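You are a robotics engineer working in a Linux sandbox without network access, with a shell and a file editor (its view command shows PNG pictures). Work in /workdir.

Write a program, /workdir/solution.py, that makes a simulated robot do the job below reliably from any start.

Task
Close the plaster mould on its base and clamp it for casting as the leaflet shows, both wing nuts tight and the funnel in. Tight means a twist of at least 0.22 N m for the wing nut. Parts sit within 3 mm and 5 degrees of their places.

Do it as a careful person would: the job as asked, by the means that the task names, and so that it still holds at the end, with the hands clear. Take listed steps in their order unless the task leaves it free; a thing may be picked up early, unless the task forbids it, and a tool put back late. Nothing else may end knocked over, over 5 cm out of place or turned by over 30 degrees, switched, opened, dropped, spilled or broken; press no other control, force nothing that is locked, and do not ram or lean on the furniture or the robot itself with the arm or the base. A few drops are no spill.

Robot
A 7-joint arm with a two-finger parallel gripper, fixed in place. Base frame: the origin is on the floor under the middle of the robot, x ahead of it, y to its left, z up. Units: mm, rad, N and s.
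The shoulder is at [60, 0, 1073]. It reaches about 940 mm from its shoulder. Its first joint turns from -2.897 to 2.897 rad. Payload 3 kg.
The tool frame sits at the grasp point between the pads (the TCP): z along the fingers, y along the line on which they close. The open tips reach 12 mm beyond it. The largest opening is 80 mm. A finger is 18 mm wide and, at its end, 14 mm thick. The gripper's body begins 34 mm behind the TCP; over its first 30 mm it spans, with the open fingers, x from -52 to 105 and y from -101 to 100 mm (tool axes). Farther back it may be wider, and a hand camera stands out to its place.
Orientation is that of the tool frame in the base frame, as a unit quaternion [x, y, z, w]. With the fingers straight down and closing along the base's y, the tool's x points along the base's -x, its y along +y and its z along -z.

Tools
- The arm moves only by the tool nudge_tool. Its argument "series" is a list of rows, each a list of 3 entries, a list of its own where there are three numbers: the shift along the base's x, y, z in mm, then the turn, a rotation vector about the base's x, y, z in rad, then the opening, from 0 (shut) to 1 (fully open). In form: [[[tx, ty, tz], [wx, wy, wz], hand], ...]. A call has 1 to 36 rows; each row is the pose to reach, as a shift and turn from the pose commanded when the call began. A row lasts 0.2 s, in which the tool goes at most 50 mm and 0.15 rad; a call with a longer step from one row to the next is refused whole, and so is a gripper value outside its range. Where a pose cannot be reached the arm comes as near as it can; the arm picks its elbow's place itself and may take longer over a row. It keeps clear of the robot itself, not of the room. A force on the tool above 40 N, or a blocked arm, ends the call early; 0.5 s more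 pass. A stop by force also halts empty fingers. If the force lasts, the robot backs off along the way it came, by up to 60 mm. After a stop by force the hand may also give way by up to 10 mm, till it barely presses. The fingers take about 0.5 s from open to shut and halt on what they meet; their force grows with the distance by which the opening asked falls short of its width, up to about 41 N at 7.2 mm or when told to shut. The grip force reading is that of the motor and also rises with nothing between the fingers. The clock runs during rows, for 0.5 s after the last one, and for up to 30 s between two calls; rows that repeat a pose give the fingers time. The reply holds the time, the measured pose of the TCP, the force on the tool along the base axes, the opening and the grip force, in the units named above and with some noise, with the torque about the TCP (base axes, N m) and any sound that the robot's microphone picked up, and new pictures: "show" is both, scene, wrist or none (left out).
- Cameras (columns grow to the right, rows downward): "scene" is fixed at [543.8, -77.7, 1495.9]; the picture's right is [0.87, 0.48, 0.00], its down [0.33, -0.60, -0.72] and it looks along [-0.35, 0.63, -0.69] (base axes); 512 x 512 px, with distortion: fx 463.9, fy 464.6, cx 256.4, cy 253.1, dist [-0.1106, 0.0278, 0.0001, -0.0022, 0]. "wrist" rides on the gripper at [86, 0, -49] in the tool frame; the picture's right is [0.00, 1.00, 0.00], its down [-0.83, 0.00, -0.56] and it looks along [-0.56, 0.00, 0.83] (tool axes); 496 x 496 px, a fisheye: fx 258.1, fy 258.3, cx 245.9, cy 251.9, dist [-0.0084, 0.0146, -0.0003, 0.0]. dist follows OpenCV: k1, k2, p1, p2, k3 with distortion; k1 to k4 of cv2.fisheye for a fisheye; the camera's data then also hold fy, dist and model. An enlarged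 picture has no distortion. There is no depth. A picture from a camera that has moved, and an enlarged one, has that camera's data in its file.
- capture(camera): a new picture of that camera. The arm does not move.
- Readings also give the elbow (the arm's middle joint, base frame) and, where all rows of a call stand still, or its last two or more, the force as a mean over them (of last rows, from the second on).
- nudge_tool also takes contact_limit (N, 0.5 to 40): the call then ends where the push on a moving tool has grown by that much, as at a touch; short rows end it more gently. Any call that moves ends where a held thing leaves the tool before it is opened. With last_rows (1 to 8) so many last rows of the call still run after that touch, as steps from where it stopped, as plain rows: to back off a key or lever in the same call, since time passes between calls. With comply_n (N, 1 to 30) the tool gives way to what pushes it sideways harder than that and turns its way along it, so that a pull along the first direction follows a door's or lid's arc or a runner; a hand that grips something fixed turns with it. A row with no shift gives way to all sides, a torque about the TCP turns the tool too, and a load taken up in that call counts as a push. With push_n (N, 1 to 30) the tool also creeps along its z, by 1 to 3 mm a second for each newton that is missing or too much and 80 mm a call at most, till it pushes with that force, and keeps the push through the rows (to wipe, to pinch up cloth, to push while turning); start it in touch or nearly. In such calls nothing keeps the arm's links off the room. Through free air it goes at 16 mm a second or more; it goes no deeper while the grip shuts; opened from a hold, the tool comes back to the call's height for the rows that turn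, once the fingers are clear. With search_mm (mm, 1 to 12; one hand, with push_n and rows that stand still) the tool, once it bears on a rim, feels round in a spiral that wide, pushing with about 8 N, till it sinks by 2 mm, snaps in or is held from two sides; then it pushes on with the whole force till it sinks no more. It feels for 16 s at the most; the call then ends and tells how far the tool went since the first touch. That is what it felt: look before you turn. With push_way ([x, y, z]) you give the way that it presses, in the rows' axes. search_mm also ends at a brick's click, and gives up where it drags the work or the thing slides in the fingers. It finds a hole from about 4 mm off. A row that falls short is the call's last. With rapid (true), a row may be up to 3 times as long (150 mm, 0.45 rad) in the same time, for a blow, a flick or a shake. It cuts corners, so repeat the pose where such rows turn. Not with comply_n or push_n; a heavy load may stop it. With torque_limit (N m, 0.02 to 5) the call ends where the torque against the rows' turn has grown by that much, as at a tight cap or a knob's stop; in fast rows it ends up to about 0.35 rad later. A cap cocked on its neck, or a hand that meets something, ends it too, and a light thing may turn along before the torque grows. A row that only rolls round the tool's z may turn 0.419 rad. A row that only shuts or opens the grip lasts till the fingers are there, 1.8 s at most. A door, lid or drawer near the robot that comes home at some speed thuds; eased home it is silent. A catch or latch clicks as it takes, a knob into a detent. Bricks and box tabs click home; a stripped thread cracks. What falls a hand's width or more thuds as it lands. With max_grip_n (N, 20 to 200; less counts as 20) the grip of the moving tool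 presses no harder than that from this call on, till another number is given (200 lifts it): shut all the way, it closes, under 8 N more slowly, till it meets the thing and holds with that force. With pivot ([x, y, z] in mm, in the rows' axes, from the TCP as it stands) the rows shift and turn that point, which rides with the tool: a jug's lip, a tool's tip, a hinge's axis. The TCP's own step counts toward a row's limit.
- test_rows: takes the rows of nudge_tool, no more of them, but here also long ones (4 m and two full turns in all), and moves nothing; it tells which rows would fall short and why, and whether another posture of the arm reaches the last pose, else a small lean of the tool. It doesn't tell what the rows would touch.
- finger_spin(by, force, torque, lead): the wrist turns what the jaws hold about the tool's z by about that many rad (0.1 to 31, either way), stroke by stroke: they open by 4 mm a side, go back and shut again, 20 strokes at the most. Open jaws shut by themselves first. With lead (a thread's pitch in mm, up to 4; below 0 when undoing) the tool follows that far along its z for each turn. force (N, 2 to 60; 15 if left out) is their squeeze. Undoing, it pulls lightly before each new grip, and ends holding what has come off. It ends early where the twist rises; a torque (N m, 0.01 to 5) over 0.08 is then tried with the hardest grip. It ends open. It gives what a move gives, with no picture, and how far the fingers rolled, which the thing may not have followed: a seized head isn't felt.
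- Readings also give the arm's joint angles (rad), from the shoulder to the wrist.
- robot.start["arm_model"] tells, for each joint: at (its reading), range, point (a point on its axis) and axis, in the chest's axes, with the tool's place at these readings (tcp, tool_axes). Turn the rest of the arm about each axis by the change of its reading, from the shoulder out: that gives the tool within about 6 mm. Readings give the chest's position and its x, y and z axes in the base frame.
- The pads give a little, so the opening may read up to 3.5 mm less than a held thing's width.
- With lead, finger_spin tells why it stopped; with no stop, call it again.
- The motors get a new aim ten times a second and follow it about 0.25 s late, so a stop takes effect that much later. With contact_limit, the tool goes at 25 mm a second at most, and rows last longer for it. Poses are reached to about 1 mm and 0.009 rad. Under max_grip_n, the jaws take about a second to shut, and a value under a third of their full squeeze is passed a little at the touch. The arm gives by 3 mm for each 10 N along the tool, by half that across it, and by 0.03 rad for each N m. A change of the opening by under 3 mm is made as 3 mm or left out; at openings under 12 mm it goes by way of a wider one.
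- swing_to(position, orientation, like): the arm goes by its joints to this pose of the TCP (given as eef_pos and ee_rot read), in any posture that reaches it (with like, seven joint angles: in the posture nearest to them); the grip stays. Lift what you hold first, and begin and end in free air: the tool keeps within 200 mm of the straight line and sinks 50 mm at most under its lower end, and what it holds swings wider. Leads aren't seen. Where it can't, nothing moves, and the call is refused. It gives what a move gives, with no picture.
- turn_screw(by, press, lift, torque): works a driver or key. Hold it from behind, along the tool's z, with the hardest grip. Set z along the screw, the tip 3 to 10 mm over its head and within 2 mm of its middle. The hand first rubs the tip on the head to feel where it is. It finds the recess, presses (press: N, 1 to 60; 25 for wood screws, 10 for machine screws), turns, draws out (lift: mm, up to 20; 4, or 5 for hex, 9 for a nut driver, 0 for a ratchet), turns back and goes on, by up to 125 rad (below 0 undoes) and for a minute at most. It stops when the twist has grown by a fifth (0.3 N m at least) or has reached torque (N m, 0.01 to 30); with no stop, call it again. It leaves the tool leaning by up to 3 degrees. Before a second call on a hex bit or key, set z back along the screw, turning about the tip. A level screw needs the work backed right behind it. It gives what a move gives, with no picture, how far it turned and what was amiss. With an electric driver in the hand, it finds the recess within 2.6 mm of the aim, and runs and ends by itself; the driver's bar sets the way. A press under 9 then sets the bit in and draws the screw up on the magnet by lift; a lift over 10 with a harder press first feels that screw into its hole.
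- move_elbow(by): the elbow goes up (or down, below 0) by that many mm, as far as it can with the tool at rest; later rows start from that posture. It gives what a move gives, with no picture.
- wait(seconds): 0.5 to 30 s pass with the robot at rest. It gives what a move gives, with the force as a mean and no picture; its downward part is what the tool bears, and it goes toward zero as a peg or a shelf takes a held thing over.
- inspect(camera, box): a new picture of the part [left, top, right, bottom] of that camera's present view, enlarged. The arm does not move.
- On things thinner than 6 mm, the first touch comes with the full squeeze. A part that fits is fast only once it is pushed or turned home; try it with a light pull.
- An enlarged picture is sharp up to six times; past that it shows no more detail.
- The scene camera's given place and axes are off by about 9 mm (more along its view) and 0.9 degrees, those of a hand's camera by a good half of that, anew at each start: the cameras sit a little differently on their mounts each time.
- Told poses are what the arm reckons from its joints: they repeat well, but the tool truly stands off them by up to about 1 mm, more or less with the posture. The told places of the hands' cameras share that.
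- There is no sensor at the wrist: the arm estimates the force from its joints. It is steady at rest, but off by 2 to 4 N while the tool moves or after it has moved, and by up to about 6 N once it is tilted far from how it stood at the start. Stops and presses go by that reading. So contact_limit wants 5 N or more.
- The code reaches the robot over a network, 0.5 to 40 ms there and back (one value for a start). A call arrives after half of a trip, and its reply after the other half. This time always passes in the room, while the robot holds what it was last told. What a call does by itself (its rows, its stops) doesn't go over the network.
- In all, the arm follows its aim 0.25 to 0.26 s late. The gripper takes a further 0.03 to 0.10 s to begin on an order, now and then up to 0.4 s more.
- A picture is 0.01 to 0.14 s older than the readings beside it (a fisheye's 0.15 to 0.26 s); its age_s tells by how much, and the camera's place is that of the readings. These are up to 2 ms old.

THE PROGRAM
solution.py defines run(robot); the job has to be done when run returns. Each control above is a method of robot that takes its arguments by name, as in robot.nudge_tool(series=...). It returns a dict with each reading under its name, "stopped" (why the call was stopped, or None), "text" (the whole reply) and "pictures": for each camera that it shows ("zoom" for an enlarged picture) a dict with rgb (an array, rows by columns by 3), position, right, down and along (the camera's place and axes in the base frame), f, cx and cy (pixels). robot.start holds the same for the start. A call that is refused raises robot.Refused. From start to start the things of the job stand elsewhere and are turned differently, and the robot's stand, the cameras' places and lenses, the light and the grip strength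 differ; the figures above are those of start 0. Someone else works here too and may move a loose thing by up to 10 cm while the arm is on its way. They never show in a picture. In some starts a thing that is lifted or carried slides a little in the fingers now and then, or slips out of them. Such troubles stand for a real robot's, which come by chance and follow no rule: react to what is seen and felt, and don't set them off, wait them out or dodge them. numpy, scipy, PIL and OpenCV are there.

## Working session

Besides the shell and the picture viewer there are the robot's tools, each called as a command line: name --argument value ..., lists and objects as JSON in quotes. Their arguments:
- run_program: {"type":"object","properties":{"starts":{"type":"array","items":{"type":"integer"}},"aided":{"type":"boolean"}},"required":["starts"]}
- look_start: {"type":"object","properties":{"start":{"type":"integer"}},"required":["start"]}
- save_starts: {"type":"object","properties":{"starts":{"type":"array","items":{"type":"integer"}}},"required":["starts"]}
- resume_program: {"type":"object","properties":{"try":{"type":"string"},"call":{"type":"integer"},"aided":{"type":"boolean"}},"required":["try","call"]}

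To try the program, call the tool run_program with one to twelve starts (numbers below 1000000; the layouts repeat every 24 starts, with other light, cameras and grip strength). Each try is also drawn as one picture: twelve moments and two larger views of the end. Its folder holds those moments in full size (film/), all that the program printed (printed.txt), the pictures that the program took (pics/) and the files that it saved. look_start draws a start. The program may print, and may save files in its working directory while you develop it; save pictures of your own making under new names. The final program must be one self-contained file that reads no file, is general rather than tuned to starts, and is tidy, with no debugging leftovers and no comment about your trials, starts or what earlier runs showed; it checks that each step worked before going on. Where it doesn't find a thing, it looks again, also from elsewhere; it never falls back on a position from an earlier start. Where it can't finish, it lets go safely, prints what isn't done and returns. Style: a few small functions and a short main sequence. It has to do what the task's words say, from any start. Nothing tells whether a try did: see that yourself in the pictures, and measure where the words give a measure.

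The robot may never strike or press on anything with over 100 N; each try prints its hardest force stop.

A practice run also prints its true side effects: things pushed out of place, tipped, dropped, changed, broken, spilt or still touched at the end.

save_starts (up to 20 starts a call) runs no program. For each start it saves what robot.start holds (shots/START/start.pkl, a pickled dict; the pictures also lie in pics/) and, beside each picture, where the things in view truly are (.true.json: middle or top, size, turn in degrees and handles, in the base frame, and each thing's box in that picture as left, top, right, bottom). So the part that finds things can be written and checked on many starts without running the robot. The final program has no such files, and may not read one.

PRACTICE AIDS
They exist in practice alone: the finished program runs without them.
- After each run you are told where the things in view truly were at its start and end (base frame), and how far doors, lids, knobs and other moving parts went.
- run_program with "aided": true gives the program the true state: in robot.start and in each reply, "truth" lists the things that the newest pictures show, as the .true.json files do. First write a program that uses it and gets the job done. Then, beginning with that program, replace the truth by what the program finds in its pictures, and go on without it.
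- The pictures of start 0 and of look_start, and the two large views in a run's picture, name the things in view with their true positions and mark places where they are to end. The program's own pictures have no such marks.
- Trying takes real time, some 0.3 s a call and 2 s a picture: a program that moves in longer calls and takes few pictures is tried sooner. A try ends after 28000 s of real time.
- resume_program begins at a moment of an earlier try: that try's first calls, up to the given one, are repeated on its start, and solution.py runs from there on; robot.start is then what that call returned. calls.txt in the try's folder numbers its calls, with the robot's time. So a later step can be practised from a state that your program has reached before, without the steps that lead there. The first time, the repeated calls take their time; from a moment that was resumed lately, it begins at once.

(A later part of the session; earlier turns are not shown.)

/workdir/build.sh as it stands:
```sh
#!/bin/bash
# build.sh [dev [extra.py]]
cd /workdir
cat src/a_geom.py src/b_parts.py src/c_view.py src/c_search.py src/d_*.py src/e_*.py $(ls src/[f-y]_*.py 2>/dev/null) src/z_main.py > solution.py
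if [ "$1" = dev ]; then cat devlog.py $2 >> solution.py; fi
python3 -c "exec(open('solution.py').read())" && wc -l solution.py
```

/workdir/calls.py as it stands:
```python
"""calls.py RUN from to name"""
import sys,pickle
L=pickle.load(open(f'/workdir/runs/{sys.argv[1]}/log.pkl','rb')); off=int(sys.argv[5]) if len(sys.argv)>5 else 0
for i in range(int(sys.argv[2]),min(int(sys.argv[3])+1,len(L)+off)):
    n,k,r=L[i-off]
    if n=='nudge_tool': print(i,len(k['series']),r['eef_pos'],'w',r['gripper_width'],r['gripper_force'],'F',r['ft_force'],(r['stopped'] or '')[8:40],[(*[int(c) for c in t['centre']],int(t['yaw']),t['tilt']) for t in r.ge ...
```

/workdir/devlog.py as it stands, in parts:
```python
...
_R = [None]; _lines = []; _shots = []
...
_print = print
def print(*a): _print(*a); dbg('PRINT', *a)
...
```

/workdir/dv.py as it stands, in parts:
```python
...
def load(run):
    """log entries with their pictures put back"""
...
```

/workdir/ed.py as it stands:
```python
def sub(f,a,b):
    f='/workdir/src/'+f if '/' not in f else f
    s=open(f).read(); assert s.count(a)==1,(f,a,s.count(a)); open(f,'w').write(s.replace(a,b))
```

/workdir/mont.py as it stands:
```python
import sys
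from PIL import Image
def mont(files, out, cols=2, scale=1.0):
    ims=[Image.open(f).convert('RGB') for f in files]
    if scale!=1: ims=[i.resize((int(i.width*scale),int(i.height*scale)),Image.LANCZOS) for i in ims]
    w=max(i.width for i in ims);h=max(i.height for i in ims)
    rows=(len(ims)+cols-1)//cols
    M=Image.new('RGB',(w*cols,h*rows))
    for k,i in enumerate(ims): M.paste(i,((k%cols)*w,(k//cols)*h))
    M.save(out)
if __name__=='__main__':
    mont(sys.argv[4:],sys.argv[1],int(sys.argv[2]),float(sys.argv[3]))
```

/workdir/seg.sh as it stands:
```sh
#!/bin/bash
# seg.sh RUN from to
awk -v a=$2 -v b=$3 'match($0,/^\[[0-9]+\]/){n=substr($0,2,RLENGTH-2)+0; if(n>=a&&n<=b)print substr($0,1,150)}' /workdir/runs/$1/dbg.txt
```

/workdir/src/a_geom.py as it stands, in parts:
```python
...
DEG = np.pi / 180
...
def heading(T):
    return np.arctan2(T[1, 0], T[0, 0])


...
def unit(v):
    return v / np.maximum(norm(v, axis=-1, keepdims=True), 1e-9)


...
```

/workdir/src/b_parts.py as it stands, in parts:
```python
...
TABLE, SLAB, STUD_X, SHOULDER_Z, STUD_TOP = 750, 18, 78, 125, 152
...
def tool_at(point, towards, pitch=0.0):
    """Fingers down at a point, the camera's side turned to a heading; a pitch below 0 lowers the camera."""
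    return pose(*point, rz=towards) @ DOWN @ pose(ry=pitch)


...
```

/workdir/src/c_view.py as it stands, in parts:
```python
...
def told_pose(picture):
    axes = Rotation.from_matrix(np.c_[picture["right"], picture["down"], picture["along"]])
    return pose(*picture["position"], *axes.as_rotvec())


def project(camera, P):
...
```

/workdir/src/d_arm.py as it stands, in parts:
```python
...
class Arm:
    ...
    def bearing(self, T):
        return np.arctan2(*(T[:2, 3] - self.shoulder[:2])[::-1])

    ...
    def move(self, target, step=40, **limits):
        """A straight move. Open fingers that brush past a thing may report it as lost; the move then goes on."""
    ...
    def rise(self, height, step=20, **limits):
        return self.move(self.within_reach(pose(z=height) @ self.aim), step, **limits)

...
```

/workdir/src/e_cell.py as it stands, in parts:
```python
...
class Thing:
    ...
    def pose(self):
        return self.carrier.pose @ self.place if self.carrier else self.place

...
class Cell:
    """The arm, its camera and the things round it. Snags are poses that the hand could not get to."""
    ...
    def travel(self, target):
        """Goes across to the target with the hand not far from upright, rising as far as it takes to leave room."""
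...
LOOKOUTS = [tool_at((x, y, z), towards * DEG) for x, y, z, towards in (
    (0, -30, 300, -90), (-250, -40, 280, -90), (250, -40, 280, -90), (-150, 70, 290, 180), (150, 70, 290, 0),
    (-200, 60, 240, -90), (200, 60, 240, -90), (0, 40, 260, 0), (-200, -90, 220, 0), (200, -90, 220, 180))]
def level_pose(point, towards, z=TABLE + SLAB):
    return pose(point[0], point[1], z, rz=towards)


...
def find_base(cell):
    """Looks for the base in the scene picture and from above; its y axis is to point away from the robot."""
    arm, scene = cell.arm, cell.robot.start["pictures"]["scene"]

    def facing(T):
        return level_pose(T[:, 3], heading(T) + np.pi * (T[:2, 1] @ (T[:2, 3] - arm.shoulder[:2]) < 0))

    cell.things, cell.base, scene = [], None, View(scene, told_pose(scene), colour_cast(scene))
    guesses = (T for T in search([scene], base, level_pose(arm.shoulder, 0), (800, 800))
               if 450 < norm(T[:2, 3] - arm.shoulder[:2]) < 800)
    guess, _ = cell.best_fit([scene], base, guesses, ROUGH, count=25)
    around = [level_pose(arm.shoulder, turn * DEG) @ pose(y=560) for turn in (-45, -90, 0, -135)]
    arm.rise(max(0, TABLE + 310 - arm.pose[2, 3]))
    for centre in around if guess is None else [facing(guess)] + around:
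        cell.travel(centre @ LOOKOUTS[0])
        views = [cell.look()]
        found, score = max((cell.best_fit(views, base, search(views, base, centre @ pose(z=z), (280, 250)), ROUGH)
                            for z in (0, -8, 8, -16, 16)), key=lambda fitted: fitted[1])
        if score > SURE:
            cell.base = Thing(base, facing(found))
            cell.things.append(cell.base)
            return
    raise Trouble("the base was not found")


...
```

View /workdir/runs/035_start23/film.png

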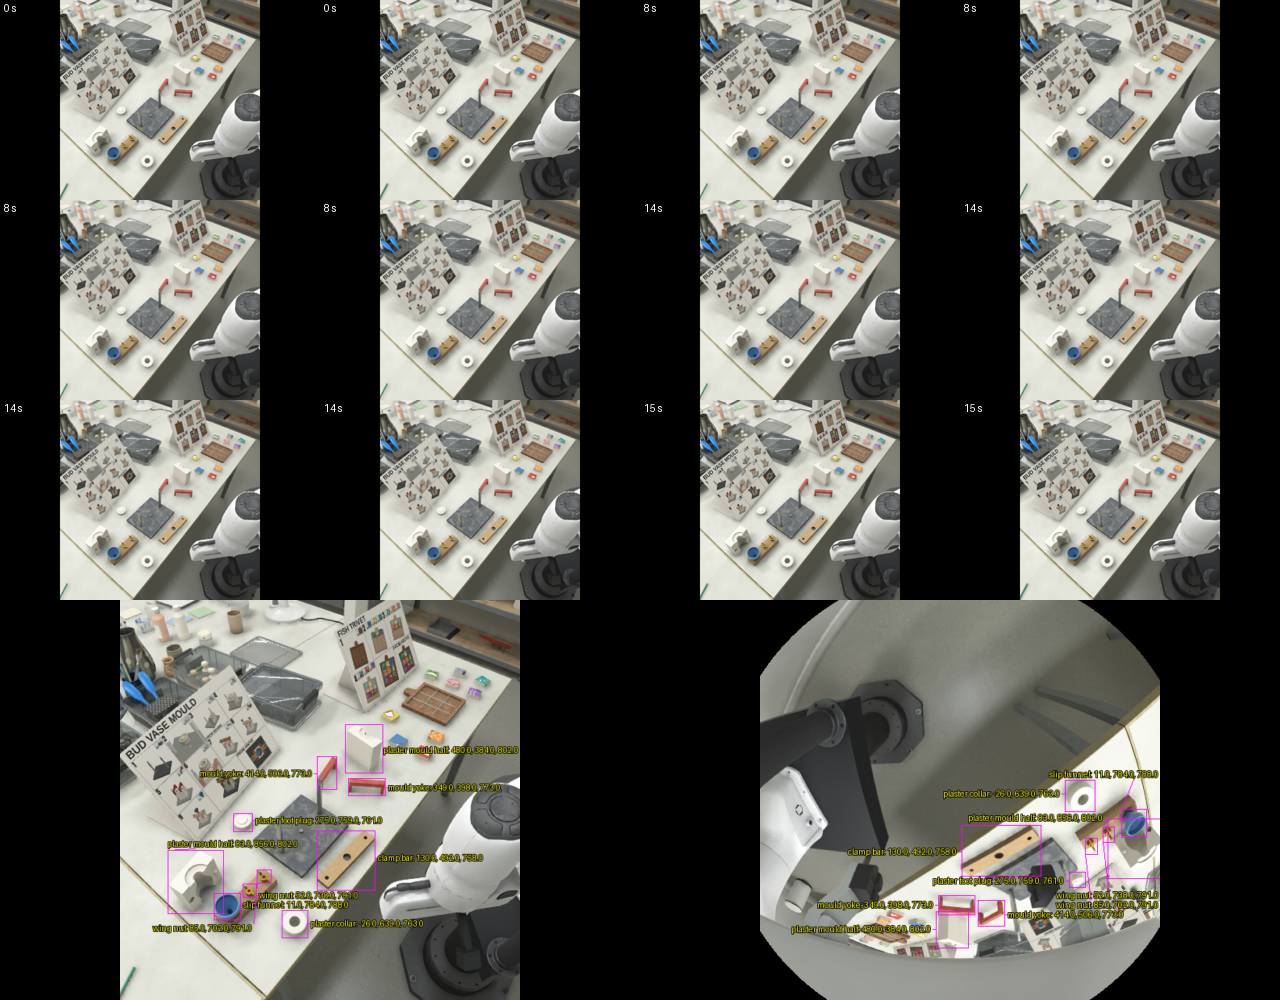

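```bash
cd /workdir && python3 - <<'E'
import pickle,glob,numpy as np
rows={}
for f in glob.glob('shots/*/start.pkl'):
    n=int(f.split('/')[1]); s=pickle.load(open(f,'rb')); rows[n]=s
for f in glob.glob('runs/03[15]_*/log.pkl'):
    n=int(f.split('start')[1].split('/')[0]); rows[n]=pickle.load(open(f,'rb'))[0][2]
for n in sorted(rows,key=lambda n:(n%24,n)):
    s=rows[n]; print(n,n%24,s['eef_pos'],s['joint angles'],s['elbow'])
E
ls runs/035_start23/film runs/035_start23/pics; grep -l "near the robot" runs/*/dbg.txt runs/*/printed.txt
```

```text
0 0 [-87.3, 404.3, 1033.0] [1.698, -0.314, 0.216, 2.506, 0.084, 0.944, 1.857] [45.1, -22.8, 1397.8]
48 0 [6.6, 504.0, 1041.5] [0.728, -0.15, 0.927, 2.253, 0.143, 0.983, 1.569] [16.9, 49.9, 1393.0]
72 0 [99.4, 484.2, 1000.9] [1.257, -0.096, 0.23, 2.372, 0.03, 0.864, 1.468] [57.0, 52.9, 1395.0]
1 1 [463.8, 284.1, 1081.0] [0.592, -0.168, 0.021, 2.234, 0.003, 1.075, 0.611] [82.9, 17.0, 1397.9]
49 1 [275.8, 375.2, 1000.2] [1.033, -0.248, 0.016, 2.543, 0.005, 0.846, 1.045] [59.9, 2.9, 1399.9]
73 1 [233.2, 328.8, 1029.5] [1.028, -0.497, 0.058, 2.681, 0.033, 0.956, 1.059] [15.0, -64.9, 1390.3]
2 2 [361.0, 421.8, 1099.6] [0.944, -0.108, 0.005, 2.119, 0.0, 1.131, 0.951] [87.9, 38.9, 1395.9]
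50 2 [-82.9, 484.2, 1020.4] [0.813, -0.129, 1.028, 2.285, 0.14, 0.93, 1.756] [10.1, 50.0, 1391.8]
74 2 [475.2, 207.2, 1088.8] [0.442, -0.264, 0.019, 2.313, 0.007, 1.093, 0.457] [56.9, 0.3, 1399.9]
3 3 [402.6, 81.7, 1063.8] [0.234, -0.611, 0.0, 2.672, 0.0, 1.079, 0.234] [-51.1, -26.1, 1379.0]
51 3 [517.1, -6.1, 1004.5] [-0.005, -0.182, -0.009, 2.461, -0.002, 0.862, -0.014] [84.0, -1.1, 1398.9]
75 3 [481.1, -11.8, 1026.4] [-0.016, -0.326, -0.014, 2.543, -0.005, 0.925, -0.023] [37.0, -0.9, 1398.9]
4 4 [109.1, 423.2, 1046.3] [1.311, -0.339, 0.14, 2.496, 0.058, 0.984, 1.41] [42.1, -24.2, 1397.8]
52 4 [430.1, 162.2, 998.8] [0.408, -0.335, 0.005, 2.632, 0.002, 0.846, 0.41] [35.8, -9.9, 1398.9]
76 4 [470.2, 218.7, 1089.8] [0.468, -0.262, 0.021, 2.309, 0.007, 1.094, 0.483] [56.9, 1.0, 1399.9]
5 5 [384.6, 305.6, 1043.3] [0.752, -0.274, 0.002, 2.447, 0.003, 0.965, 0.756] [55.0, -4.1, 1400.0]
53 5 [111.5, 367.3, 1020.5] [1.344, -0.485, 0.089, 2.697, 0.052, 0.93, 1.391] [36.0, -70.9, 1390.8]
77 5 [6.6, 485.2, 1041.4] [0.705, -0.244, 0.941, 2.309, 0.236, 0.993, 1.501] [-6.1, 32.1, 1390.9]
6 6 [402.2, 271.4, 1021.2] [0.663, -0.271, 0.007, 2.503, 0.002, 0.908, 0.668] [56.2, -2.1, 1400.0]
54 6 [454.0, 200.2, 1052.8] [0.459, -0.295, 0.01, 2.442, 0.005, 0.997, 0.471] [48.1, -5.0, 1398.9]
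78 6 [489.8, 166.3, 1027.0] [0.349, -0.206, 0.021, 2.421, 0.005, 0.925, 0.365] [75.0, 7.0, 1398.9]
7 7 [414.1, 252.5, 1097.4] [0.611, -0.361, 0.009, 2.384, 0.003, 1.119, 0.616] [31.1, -19.2, 1398.0]
55 7 [214.1, 481.9, 999.7] [1.248, -0.035, 0.014, 2.307, 0.0, 0.869, 1.26] [82.0, 68.0, 1391.8]
79 7 [329.6, 403.5, 1069.4] [0.976, -0.183, 0.005, 2.281, 0.002, 1.042, 0.981] [72.9, 20.0, 1399.0]
8 8 [406.9, 351.3, 1090.7] [0.787, -0.176, 0.005, 2.217, 0.0, 1.1, 0.791] [78.0, 19.0, 1398.9]
56 8 [182.3, 411.9, 1104.3] [1.264, -0.384, 0.016, 2.386, 0.007, 1.14, 1.276] [46.0, -39.1, 1397.0]
9 9 [248.0, 442.7, 1078.9] [1.147, -0.204, 0.021, 2.279, 0.005, 1.066, 1.166] [65.0, 15.9, 1399.0]
57 9 [432.5, 162.4, 1079.8] [0.396, -0.438, 0.012, 2.498, 0.007, 1.082, 0.407] [5.1, -22.2, 1394.0]
10 10 [-6.6, 427.7, 1021.2] [0.902, -0.401, 0.801, 2.503, 0.349, 0.958, 1.454] [-30.0, -18.9, 1386.0]
58 10 [160.3, 404.4, 1088.3] [1.248, -0.414, 0.073, 2.452, 0.033, 1.103, 1.3] [38.0, -47.1, 1395.0]
11 11 [40.6, 377.4, 997.3] [1.216, -0.454, 0.415, 2.704, 0.236, 0.871, 1.443] [4.0, -55.0, 1390.1]
59 11 [126.4, 355.7, 1040.4] [1.354, -0.546, 0.031, 2.69, 0.019, 0.998, 1.37] [37.0, -90.9, 1385.7]
12 12 [422.6, 90.5, 1025.1] [0.237, -0.482, 0.007, 2.681, 0.003, 0.942, 0.239] [-11.1, -16.8, 1390.9]
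13 13 [-23.0, 424.4, 1022.0] [0.922, -0.412, 0.819, 2.501, 0.365, 0.963, 1.482] [-33.0, -23.0, 1385.2]
14 14 [-77.2, 463.0, 1103.2] [0.979, -0.323, 0.81, 2.222, 0.251, 1.161, 1.66] [-15.3, -5.0, 1390.9]
15 15 [480.6, 146.5, 1016.0] [0.326, -0.234, 0.009, 2.484, 0.003, 0.894, 0.333] [66.0, 3.0, 1400.0]
16 16 [132.1, 539.8, 1001.8] [1.433, 0.07, 0.005, 2.171, 0.0, 0.901, 1.438] [74.1, 103.1, 1382.0]
17 17 [331.6, 450.8, 1094.9] [1.026, -0.08, 0.002, 2.101, 0.0, 1.122, 1.028] [89.1, 49.0, 1395.1]
18 18 [-109.3, 499.0, 1056.7] [1.134, -0.065, 0.754, 2.162, 0.051, 1.026, 1.859] [25.8, 60.3, 1391.8]
19 19 [115.5, 524.6, 1001.6] [1.461, 0.023, 0.005, 2.232, 0.0, 0.887, 1.466] [69.0, 89.1, 1387.1]
20 20 [123.2, 424.7, 1081.8] [1.346, -0.368, 0.073, 2.429, 0.03, 1.077, 1.398] [45.8, -34.0, 1396.8]
21 21 [-62.9, 476.2, 1022.5] [0.658, -0.258, 1.133, 2.32, 0.288, 0.953, 1.607] [-23.1, 29.9, 1387.0]
22 22 [377.9, 326.4, 1097.5] [0.777, -0.297, 0.021, 2.323, 0.007, 1.115, 0.792] [49.0, -8.0, 1398.8]
23 23 [-128.7, 400.3, 1006.9] [1.984, -0.23, 0.026, 2.505, 0.009, 0.867, 2.004] [55.0, 7.0, 1398.9]
runs/035_start23/film:
00_0s.png
01_0s.png
02_8s.png
03_8s.png
04_8s.png
05_8s.png
06_14s.png
07_14s.png
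08_14s.png
09_14s.png
10_15s.png
11_15s.png

runs/035_start23/pics:
000_scene.json
000_scene.png
000_wrist.json
000_wrist.png
runs/035_start23/dbg.txt
runs/035_start23/printed.txt
```

```bash
cd /workdir && python3 mont.py v/a.png 2 1.6 runs/035_start23/pics/000_scene.png runs/035_start23/pics/000_wrist.png; cat runs/035_start23/pics/000_scene.json | head -c 600
```

```text
{"position": [-324.6, 614.2, 1590.4], "right": [-0.1313, -0.9913, 0.0], "down": [-0.7852, 0.104, -0.6104], "along": [0.6051, -0.0802, -0.7921], "f": 471.6, "cx": 256.4, "cy": 253.1, "fy": 472.3, "dist": [-0.1106, 0.0278, 0.0001, -0.0022, 0], "model": "radial", "age_s": 0.093}
```

View /workdir/v/a.png

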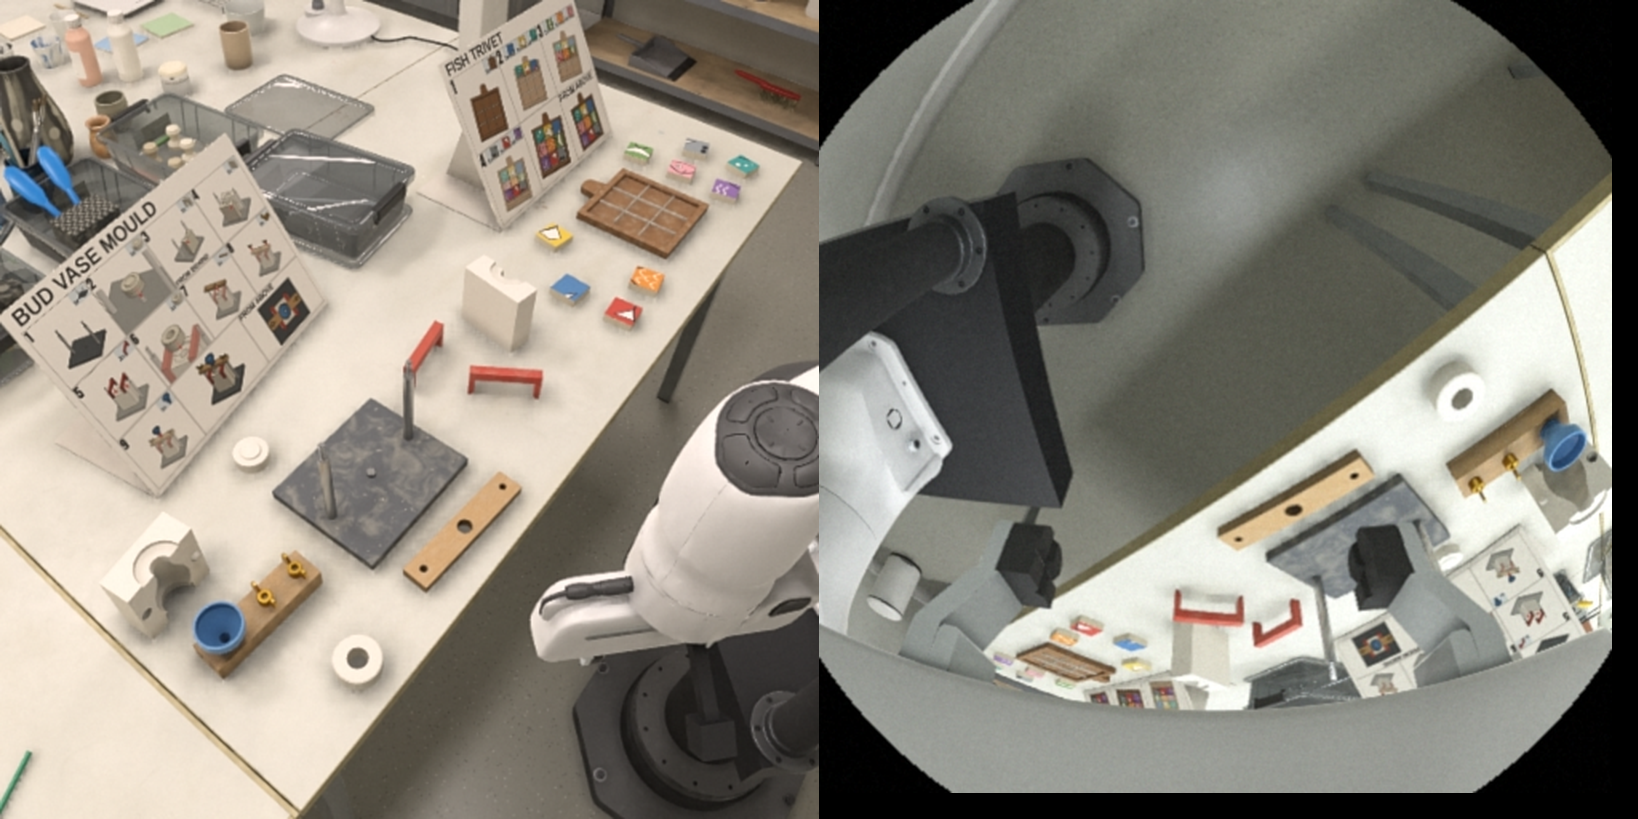

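```bash
cd /workdir && cat > t17.py <<'E'
exec(open('off.py').read())
import json
from scipy.optimize import least_squares
def ray(js,px):
    c=json.load(open(js)); T=told_pose(c)
    r=least_squares(lambda a: project(c,np.array([a[0],a[1],a[2]]))-px if 0 else np.r_[project(c,a)-px,norm(a)-100],[0,0,100.]).x
    return T[:3,3],T[:3,:3]@unit(r)
def tri(*rays):
    A=sum(np.eye(3)-np.outer(d,d) for o,d in rays); b=sum((np.eye(3)-np.outer(d,d))@o for o,d in rays); p=np.linalg.solve(A,b)
    return p,[norm(np.cross(p-o,d)) for o,d in rays]
if __name__=='__main__':
  print(tri(ray('runs/035_start23/pics/000_scene.json',np.array([493,457])),ray('runs/035_start23/pics/000_wrist.json',np.array([79,153]))))
E
python3 t17.py; python3 mont.py v/a.png 4 0.9 shots/{0,50,10,77}/pics/000_wrist.png runs/035_start{18,21}/pics/000_wrist.png runs/031_start{13,14}/pics/000_wrist.png
```

```text
(array([-175.1,  171. ,  742.5]), [np.float64(7.444295615345633), np.float64(7.444295615345586)])
```

View /workdir/v/a.png

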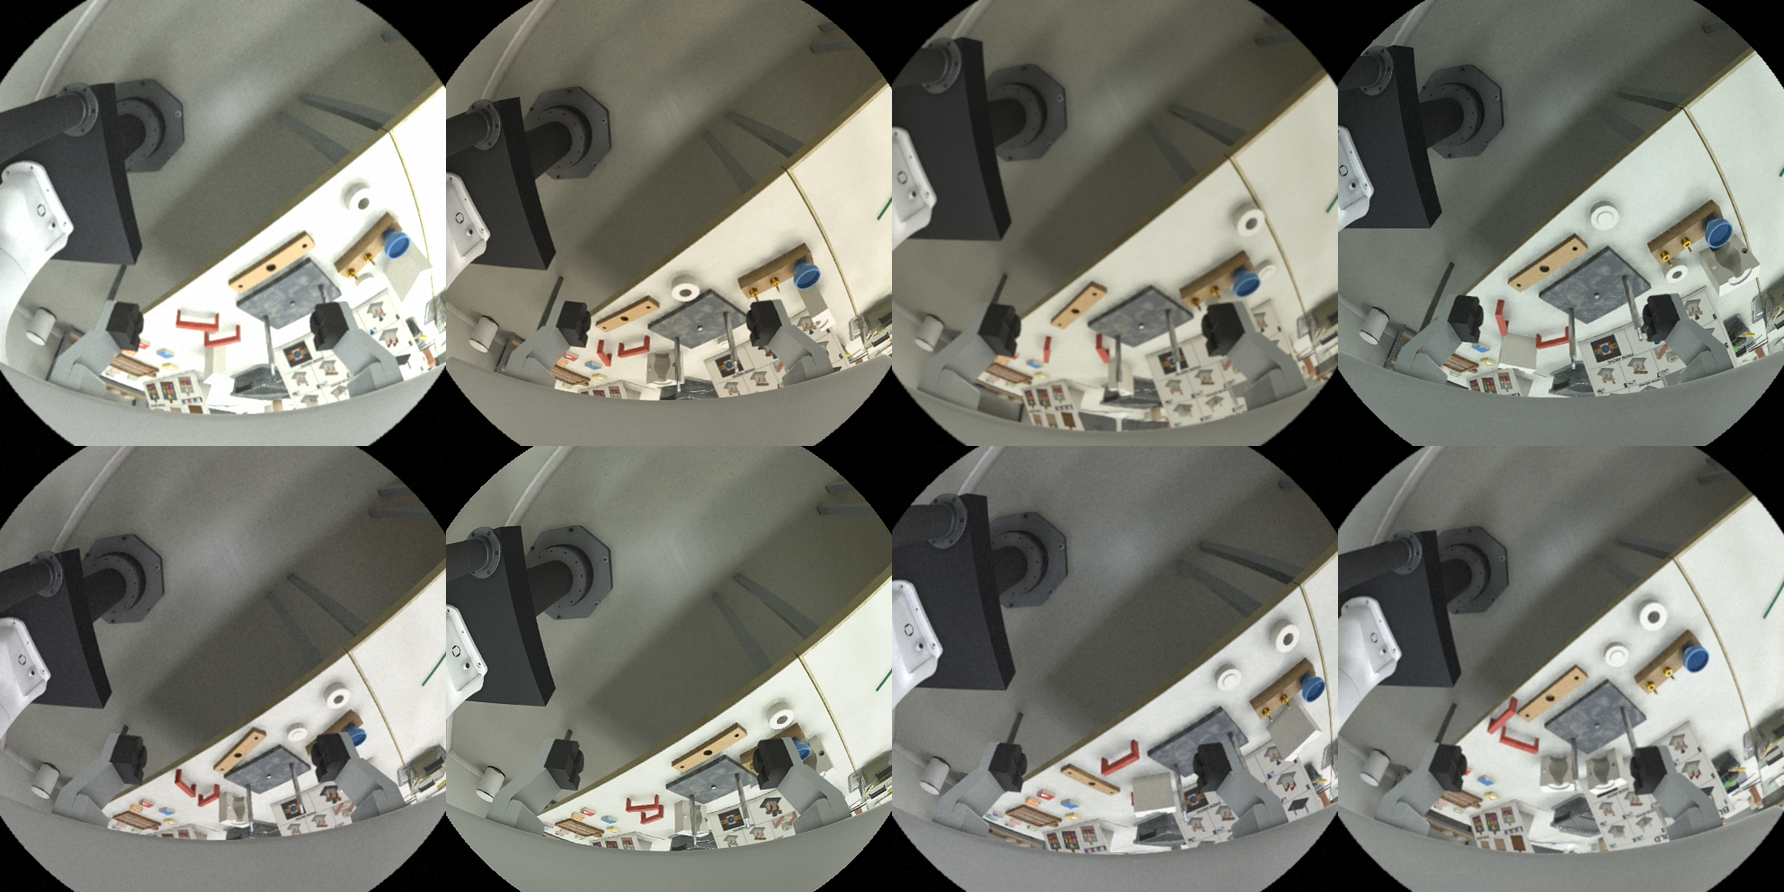

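save_starts --starts '[47,71,95,119,143,167,45,69,93,117,42,66,90,38,62,86,37,61,96,120]'

```text
shots/47: start.pkl, pics/000_scene.true.json, pics/000_wrist.true.json
shots/71: start.pkl, pics/000_scene.true.json, pics/000_wrist.true.json
shots/95: start.pkl, pics/000_scene.true.json, pics/000_wrist.true.json
shots/119: start.pkl, pics/000_scene.true.json, pics/000_wrist.true.json
shots/143: start.pkl, pics/000_scene.true.json, pics/000_wrist.true.json
shots/167: start.pkl, pics/000_scene.true.json, pics/000_wrist.true.json
shots/45: start.pkl, pics/000_scene.true.json, pics/000_wrist.true.json
shots/69: start.pkl, pics/000_scene.true.json, pics/000_wrist.true.json
shots/93: start.pkl, pics/000_scene.true.json, pics/000_wrist.true.json
shots/117: start.pkl, pics/000_scene.true.json, pics/000_wrist.true.json
shots/42: start.pkl, pics/000_scene.true.json, pics/000_wrist.true.json
shots/66: start.pkl, pics/000_scene.true.json, pics/000_wrist.true.json
shots/90: start.pkl, pics/000_scene.true.json, pics/000_wrist.true.json
shots/38: start.pkl, pics/000_scene.true.json, pics/000_wrist.true.json
shots/62: start.pkl, pics/000_scene.true.json, pics/000_wrist.true.json
shots/86: start.pkl, pics/000_scene.true.json, pics/000_wrist.true.json
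shots/37: start.pkl, pics/000_scene.true.json, pics/000_wrist.true.json
shots/61: start.pkl, pics/000_scene.true.json, pics/000_wrist.true.json
shots/96: start.pkl, pics/000_scene.true.json, pics/000_wrist.true.json
shots/120: start.pkl, pics/000_scene.true.json, pics/000_wrist.true.json
```

```bash
cd /workdir && python3 - <<'E'
import pickle,glob,numpy as np,json
rows={}
for f in glob.glob('shots/*/start.pkl'):
    n=int(f.split('/')[1]); s=pickle.load(open(f,'rb'))
    t=json.load(open(glob.glob(f'shots/{n}/pics/*scene.true.json')[0]))
    t=t if isinstance(t,list) else t.get('things')
    b=[x for x in t if 'base' in x['name']] or [x for x in t if 'bar' in x['name']]
    p=np.array(s['eef_pos'])[:2]-[60,0]; c=np.array(b[0].get('centre') or b[0].get('middle'))[:2]-[60,0]
    rows[n]=(np.degrees(np.arctan2(p[1],p[0])),np.hypot(*p),s['eef_pos'][2],np.degrees(np.arctan2(c[1],c[0])),np.hypot(*c),np.hypot(*(np.array(s['arm_model']['point'][4][:2])-[-175,171])),b[0]['name'])
for n in sorted(rows,key=lambda n:-rows[n][0])[:18]: print(n,n%24,np.round(rows[n][:6]),rows[n][6])
A=np.array([r[:6] for r in rows.values()]); print(len(A),A.min(0).round(),A.max(0).round(),(A[:,0]-A[:,3]).min(),(A[:,0]-A[:,3]).max())
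E
```

```text
62 14 [ 112.  505. 1054.   76.  466.  224.] clamp bar
61 13 [ 111.  392. 1074.   42.  555.  165.] clamp bar
0 0 [ 110.  430. 1033.   81.  503.  187.] clamp bar
50 2 [ 106.  505. 1020.   59.  448.  251.] clamp bar
45 21 [ 104.  388. 1054.   69.  605.  185.] clamp bar
117 21 [ 100.  419. 1010.   69.  605.  217.] clamp bar
10 10 [  99.  433. 1021.   51.  445.  232.] clamp bar
77 5 [  96.  488. 1041.   65.  625.  287.] casting base
48 0 [  96.  507. 1042.   71.  599.  304.] casting base
90 18 [  95.  508. 1044.   67.  589.  312.] clamp bar
11 11 [ 93. 378. 997.  60. 610. 237.] casting base
120 0 [  91.  479. 1028.   71.  599.  315.] casting base
47 23 [  89.  375. 1028.   75.  622.  257.] casting base
143 23 [  89.  376. 1078.   75.  622.  257.] casting base
96 0 [  86.  388. 1081.   71.  599.  280.] casting base
72 0 [  85.  486. 1001.   71.  599.  349.] casting base
4 4 [  83.  426. 1046.   60.  610.  317.] casting base
53 5 [  82.  371. 1020.   65.  625.  292.] casting base
52 [ -2. 352. 997.   6. 445. 165.] [ 112.  537. 1104.   82.  719.  629.] -50.031669323087655 68.80248388984077
```

```bash
cd /workdir && cat > x4.py <<'E'
def trial(robot):
    cell = Cell(robot); arm = cell.arm
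    P = arm.pose; r = norm(P[:2,3]-arm.shoulder[:2])
    for leg in range(2):
        b = arm.bearing(arm.aim) - 20*DEG
        T = tool_at((*(arm.shoulder[:2] + 480*np.array([np.cos(b), np.sin(b)])), P[2,3]), heading(P) - 20*DEG*(leg+1))
        ok = arm.move(T); _print(ok, arm.stop[:80], arm.pose[:3,3], _R[0].log[-1][2]['joint angles'])
    ok = arm.rise(60); _print(ok, arm.stop[:80], _R[0].log[-1][2]['joint angles'])
E
./build.sh dev x4.py
```

```text
1621 solution.py
```

run_program --starts '[23,61,45]' --aided true

```text
start 23: the program ran to its end; ended at 5 s after 3 calls; force stops 0; side effects: none; picture: runs/037_start23/film.png
truly, at the start (base frame, mm): plaster foot plug middle [275.0, 759.0, 761.0], turned -24.0 degrees; plaster mould half middle [83.0, 856.0, 802.0], turned -37.0 degrees; plaster mould half middle [480.0, 384.0, 802.0], turned 37.0 degrees; mould yoke middle [349.0, 398.0, 773.0], turned 168.0 degrees; mould yoke middle [414.0, 506.0, 773.0], turned 56.0 degrees; plaster collar middle [-26.0, 639.0, 763.0], turned 22.0 degrees; clamp bar middle [130.0, 492.0, 758.0], turned -49.0 degrees; slip funnel middle [11.0, 784.0, 788.0], turned 132.0 degrees; wing nut middle [52.0, 738.0, 791.0], turned 42.0 degrees; wing nut middle [85.0, 702.0, 791.0], turned 42.0 degrees
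truly, at the end (base frame, mm): plaster foot plug middle [275.0, 759.0, 761.0], turned -24.0 degrees; plaster mould half middle [83.0, 856.0, 802.0], turned -37.0 degrees; plaster mould half middle [480.0, 384.0, 802.0], turned 37.0 degrees; mould yoke middle [349.0, 398.0, 773.0], turned 168.0 degrees; mould yoke middle [414.0, 506.0, 773.0], turned 56.0 degrees; plaster collar middle [-26.0, 639.0, 763.0], turned 22.0 degrees; clamp bar middle [130.0, 492.0, 758.0], turned -49.0 degrees; slip funnel middle [11.0, 784.0, 788.0], turned 132.0 degrees; wing nut middle [52.0, 738.0, 791.0], turned 42.0 degrees; wing nut middle [85.0, 702.0, 791.0], turned 42.0 degrees; casting base middle [219.0, 601.0, 835.0], turned -45.0 degrees; funnel rest middle [44.0, 747.0, 768.0], turned -48.0 degrees
True  [  17.   477.8 1006.6] [1.756, -0.122, -0.094, 2.388, -0.012, 0.873, 2.019]
True  [ 182.6  464.  1007. ] [1.63, -0.126, -0.314, 2.388, -0.052, 0.874, 2.049]
True  [1.609, -0.204, -0.283, 2.302, -0.068, 1.035, 2.059]

start 61: the program ran to its end; ended at 5 s after 3 calls; force stops 0; side effects: none; picture: runs/037_start61/film.png
truly, at the start (base frame, mm): plaster foot plug middle [119.0, 636.0, 761.0], turned 97.0 degrees; plaster mould half middle [246.0, 857.0, 802.0], turned 159.0 degrees; plaster mould half middle [479.0, 536.0, 802.0], turned 103.0 degrees; mould yoke middle [333.0, 441.0, 773.0], turned 45.0 degrees; mould yoke middle [606.0, 512.0, 773.0], turned -64.0 degrees; plaster collar middle [26.0, 731.0, 763.0], turned 37.0 degrees; clamp bar middle [474.0, 370.0, 758.0], turned 43.0 degrees; slip funnel middle [112.0, 824.0, 788.0], turned 136.0 degrees; wing nut middle [157.0, 781.0, 791.0], turned 46.0 degrees; wing nut middle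 [191.0, 747.0, 791.0], turned 46.0 degrees
truly, at the end (base frame, mm): plaster foot plug middle [119.0, 636.0, 761.0], turned 97.0 degrees; plaster mould half middle [246.0, 857.0, 802.0], turned 159.0 degrees; plaster mould half middle [479.0, 536.0, 802.0], turned 103.0 degrees; mould yoke middle [333.0, 441.0, 773.0], turned 45.0 degrees; mould yoke middle [606.0, 512.0, 773.0], turned -64.0 degrees; plaster collar middle [26.0, 731.0, 763.0], turned 37.0 degrees; clamp bar middle [474.0, 370.0, 758.0], turned 43.0 degrees; slip funnel middle [112.0, 824.0, 788.0], turned 136.0 degrees; wing nut middle [157.0, 781.0, 791.0], turned 46.0 degrees; wing nut middle [191.0, 747.0, 791.0], turned 46.0 degrees; casting base middle [325.0, 636.0, 835.0], turned -45.0 degrees
True  [  55.2  480.2 1073.6] [1.525, -0.199, 0.054, 2.288, 0.01, 1.058, 1.922]
True  [ 219.8  452.  1074.1] [1.368, -0.204, -0.131, 2.29, -0.028, 1.056, 1.953]
True  [1.351, -0.246, -0.11, 2.178, -0.028, 1.21, 1.953]

start 45: the program ran to its end; ended at 5 s after 3 calls; force stops 0; side effects: none; picture: runs/037_start45/film.png
truly, at the start (base frame, mm): plaster foot plug middle [474.0, 748.0, 761.0], turned -156.0 degrees; plaster mould half middle [314.0, 835.0, 802.0], turned -41.0 degrees; plaster mould half middle [599.0, 554.0, 802.0], turned -125.0 degrees; mould yoke middle [536.0, 399.0, 773.0], turned -161.0 degrees; mould yoke middle [634.0, 423.0, 773.0], turned 48.0 degrees; plaster collar middle [169.0, 707.0, 763.0], turned 161.0 degrees; clamp bar middle [275.0, 566.0, 758.0], turned 136.0 degrees; slip funnel middle [244.0, 764.0, 788.0], turned 131.0 degrees; wing nut middle [285.0, 717.0, 791.0], turned 41.0 degrees; wing nut middle [317.0, 681.0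, 791.0], turned 41.0 degrees
truly, at the end (base frame, mm): plaster foot plug middle [474.0, 748.0, 761.0], turned -156.0 degrees; plaster mould half middle [314.0, 835.0, 802.0], turned -41.0 degrees; plaster mould half middle [599.0, 554.0, 802.0], turned -125.0 degrees; mould yoke middle [536.0, 399.0, 773.0], turned -161.0 degrees; mould yoke middle [634.0, 423.0, 773.0], turned 48.0 degrees; plaster collar middle [169.0, 707.0, 763.0], turned 161.0 degrees; clamp bar middle [275.0, 566.0, 758.0], turned 136.0 degrees; slip funnel middle [244.0, 764.0, 788.0], turned 131.0 degrees; wing nut middle [285.0, 717.0, 791.0], turned 41.0 degrees; wing nut middle [317.0, 681.0, 791.0], turned 41.0 degrees; casting base middle [431.0, 601.0, 835.0], turned -45.0 degrees
True  [ 114.2  477.4 1053.4] [0.946, -0.204, 0.494, 2.321, 0.117, 1.004, 1.716]
True  [ 274.2  429.5 1053.6] [0.752, -0.19, 0.344, 2.318, 0.079, 1.007, 1.74]
True  [0.745, -0.246, 0.339, 2.215, 0.091, 1.164, 1.731]
```

```bash
cd /workdir && cat > /tmp/e.py <<'E'
from ed import sub
sub('e_cell.py','''    around = [level_pose(arm.shoulder, turn * DEG) @ pose(y=560) for turn in (-45, -90, 0, -135)]
    arm.rise(max(0, TABLE + 310 - arm.pose[2, 3]))
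    for centre in around if guess is None else [facing(guess)] + around:
        cell.travel(centre @ LOOKOUTS[0])
''','''    around = [level_pose(arm.shoulder, turn * DEG) @ pose(y=580) for turn in (-45, -10, -80)]
    for centre in around if guess is None else [facing(guess)] + around:
        # The hand may stand beside the robot's own post, so it goes across before it rises.
        arm.move(pose(*centre[:2, 3] - arm.aim[:2, 3]) @ arm.aim)
        cell.travel(centre @ LOOKOUTS[0])
''')
E
PYTHONPATH=. python3 /tmp/e.py; ./seg.sh 035_start21 8 60; python3 calls.py 035_start21 19 27 xx
```

```text
[19] fit leaflet 3 0.48 [-47.3 329.4 -18. ] yaw -9.5 tilt 0.0 LOW
[19] fit bar 3 0.84 [ -85.6 -135.9  -18. ] yaw -179.5 tilt 0.0 
[19] fit rest 3 0.77 [-197.   -21.6  -18. ] yaw 176.5 tilt 0.0 
[19] fit mould half 3 0.86 [-246.6   62.7  -18. ] yaw 3.6 tilt 0.0 
[19] fit mould half 3 0.71 [133.5  81.4 -18. ] yaw -80.2 tilt 0.0 
[19] fit yoke 3 0.80 [269.6  16.4 -18. ] yaw 92.7 tilt 0.0 
[19] fit yoke 3 0.75 [217.1 -69.4 -18. ] yaw 64.0 tilt 0.0 
[19] fit collar 3 0.69 [-259.6 -111.1  -18. ] yaw -0.0 tilt 0.0 
[19] fit plug 3 0.73 [-73.6 132.9 -18. ] yaw -0.0 tilt 0.0 
[19] fit funnel 3 0.61 [-246.9  -18.3   12. ] yaw 176.5 tilt 0.0 LOW
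[19] fit wing nut 3 0.75 [-137.4  -25.1   12. ] yaw -94.0 tilt 0.0 
[19] fit wing nut 3 0.76 [-185.3  -22.2   12. ] yaw -93.3 tilt 0.0 
[19] PICK plug cost 8.2 lean 23 w 48 [-57.6 120.8   7. ] yaw 76.0 tilt 26.1 room 8 spare 28 twist 153
[21] fit plug 1 0.94 [-72.7 135.  -18.6] yaw -0.0 tilt 0.0 
[22] fit plug 1 0.95 [-73.2 135.3 -18. ] yaw -0.0 tilt 0.0 
[27] PRINT Trouble: the plug was not taken up.
[34] ANYHOW plug 3 reach 160 score 0.76 next 0.56 [-78.2 160.1 -20.3] yaw 0.0 tilt 1.1 14s 
[40] ANYHOW plug 3 reach 33 score 0.82 next 0.66 [-78.2 159.9 -18.2] yaw 44.8 tilt 0.4 8s 
[40] PICK mould half cost 13.5 lean 18 w 42 [-225.    85.2   70.6] yaw 3.6 tilt 21.5 room 16 spare 1 twist 65
[42] fit mould half 1 0.92 [-246.2   65.   -18.4] yaw 3.6 tilt 0.1 
[43] fit mould half 1 0.94 [-246.7   65.2  -17.9] yaw 3.5 tilt 0.1 
[47] PUT mould half [ 161.3 -141.   -18. ] yaw 3.6 tilt 0.0 tool [ 183.  -118.5   70.6] yaw 3.6 tilt 12.0 room 28
[51] grasp mould half [1.2 0.1 4.3] [-1.1  1.3  0. ] 0.95 w 42.2 
[56] PICK wing nut cost 0.0 lean 0 w 40 [-137.4  -25.1   33. ] yaw -4.0 tilt 0.0 room 8 spare 70 twist 62
[58] fit wing nut 1 0.83 [-137.8  -23.6   11.5] yaw -93.5 tilt 0.0 
[59] fit wing nut 1 0.84 [-138.1  -23.6   11.4] yaw -93.4 tilt 0.0 
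20 34 [470.1, 721.4, 818.2] w 77.9 0.1 F [2.3, 0.0, -0.3]  []
23 4 [472.7, 722.4, 789.9] w 77.9 0.0 F [3.1, 0.4, -0.9]  []
24 6 [475.9, 729.3, 775.3] w 77.9 0.1 F [2.4, -0.1, 1.0]  []
25 3 [476.6, 729.6, 775.3] w 0.0 31.6 F [4.0, -1.6, -1.0]  []
26 3 [476.6, 729.6, 775.3] w 78.3 0.1 F [4.1, -1.6, -1.1]  []
27 3 [472.8, 722.9, 790.1] w 78.3 0.1 F [2.0, -1.3, -2.3]  []
```

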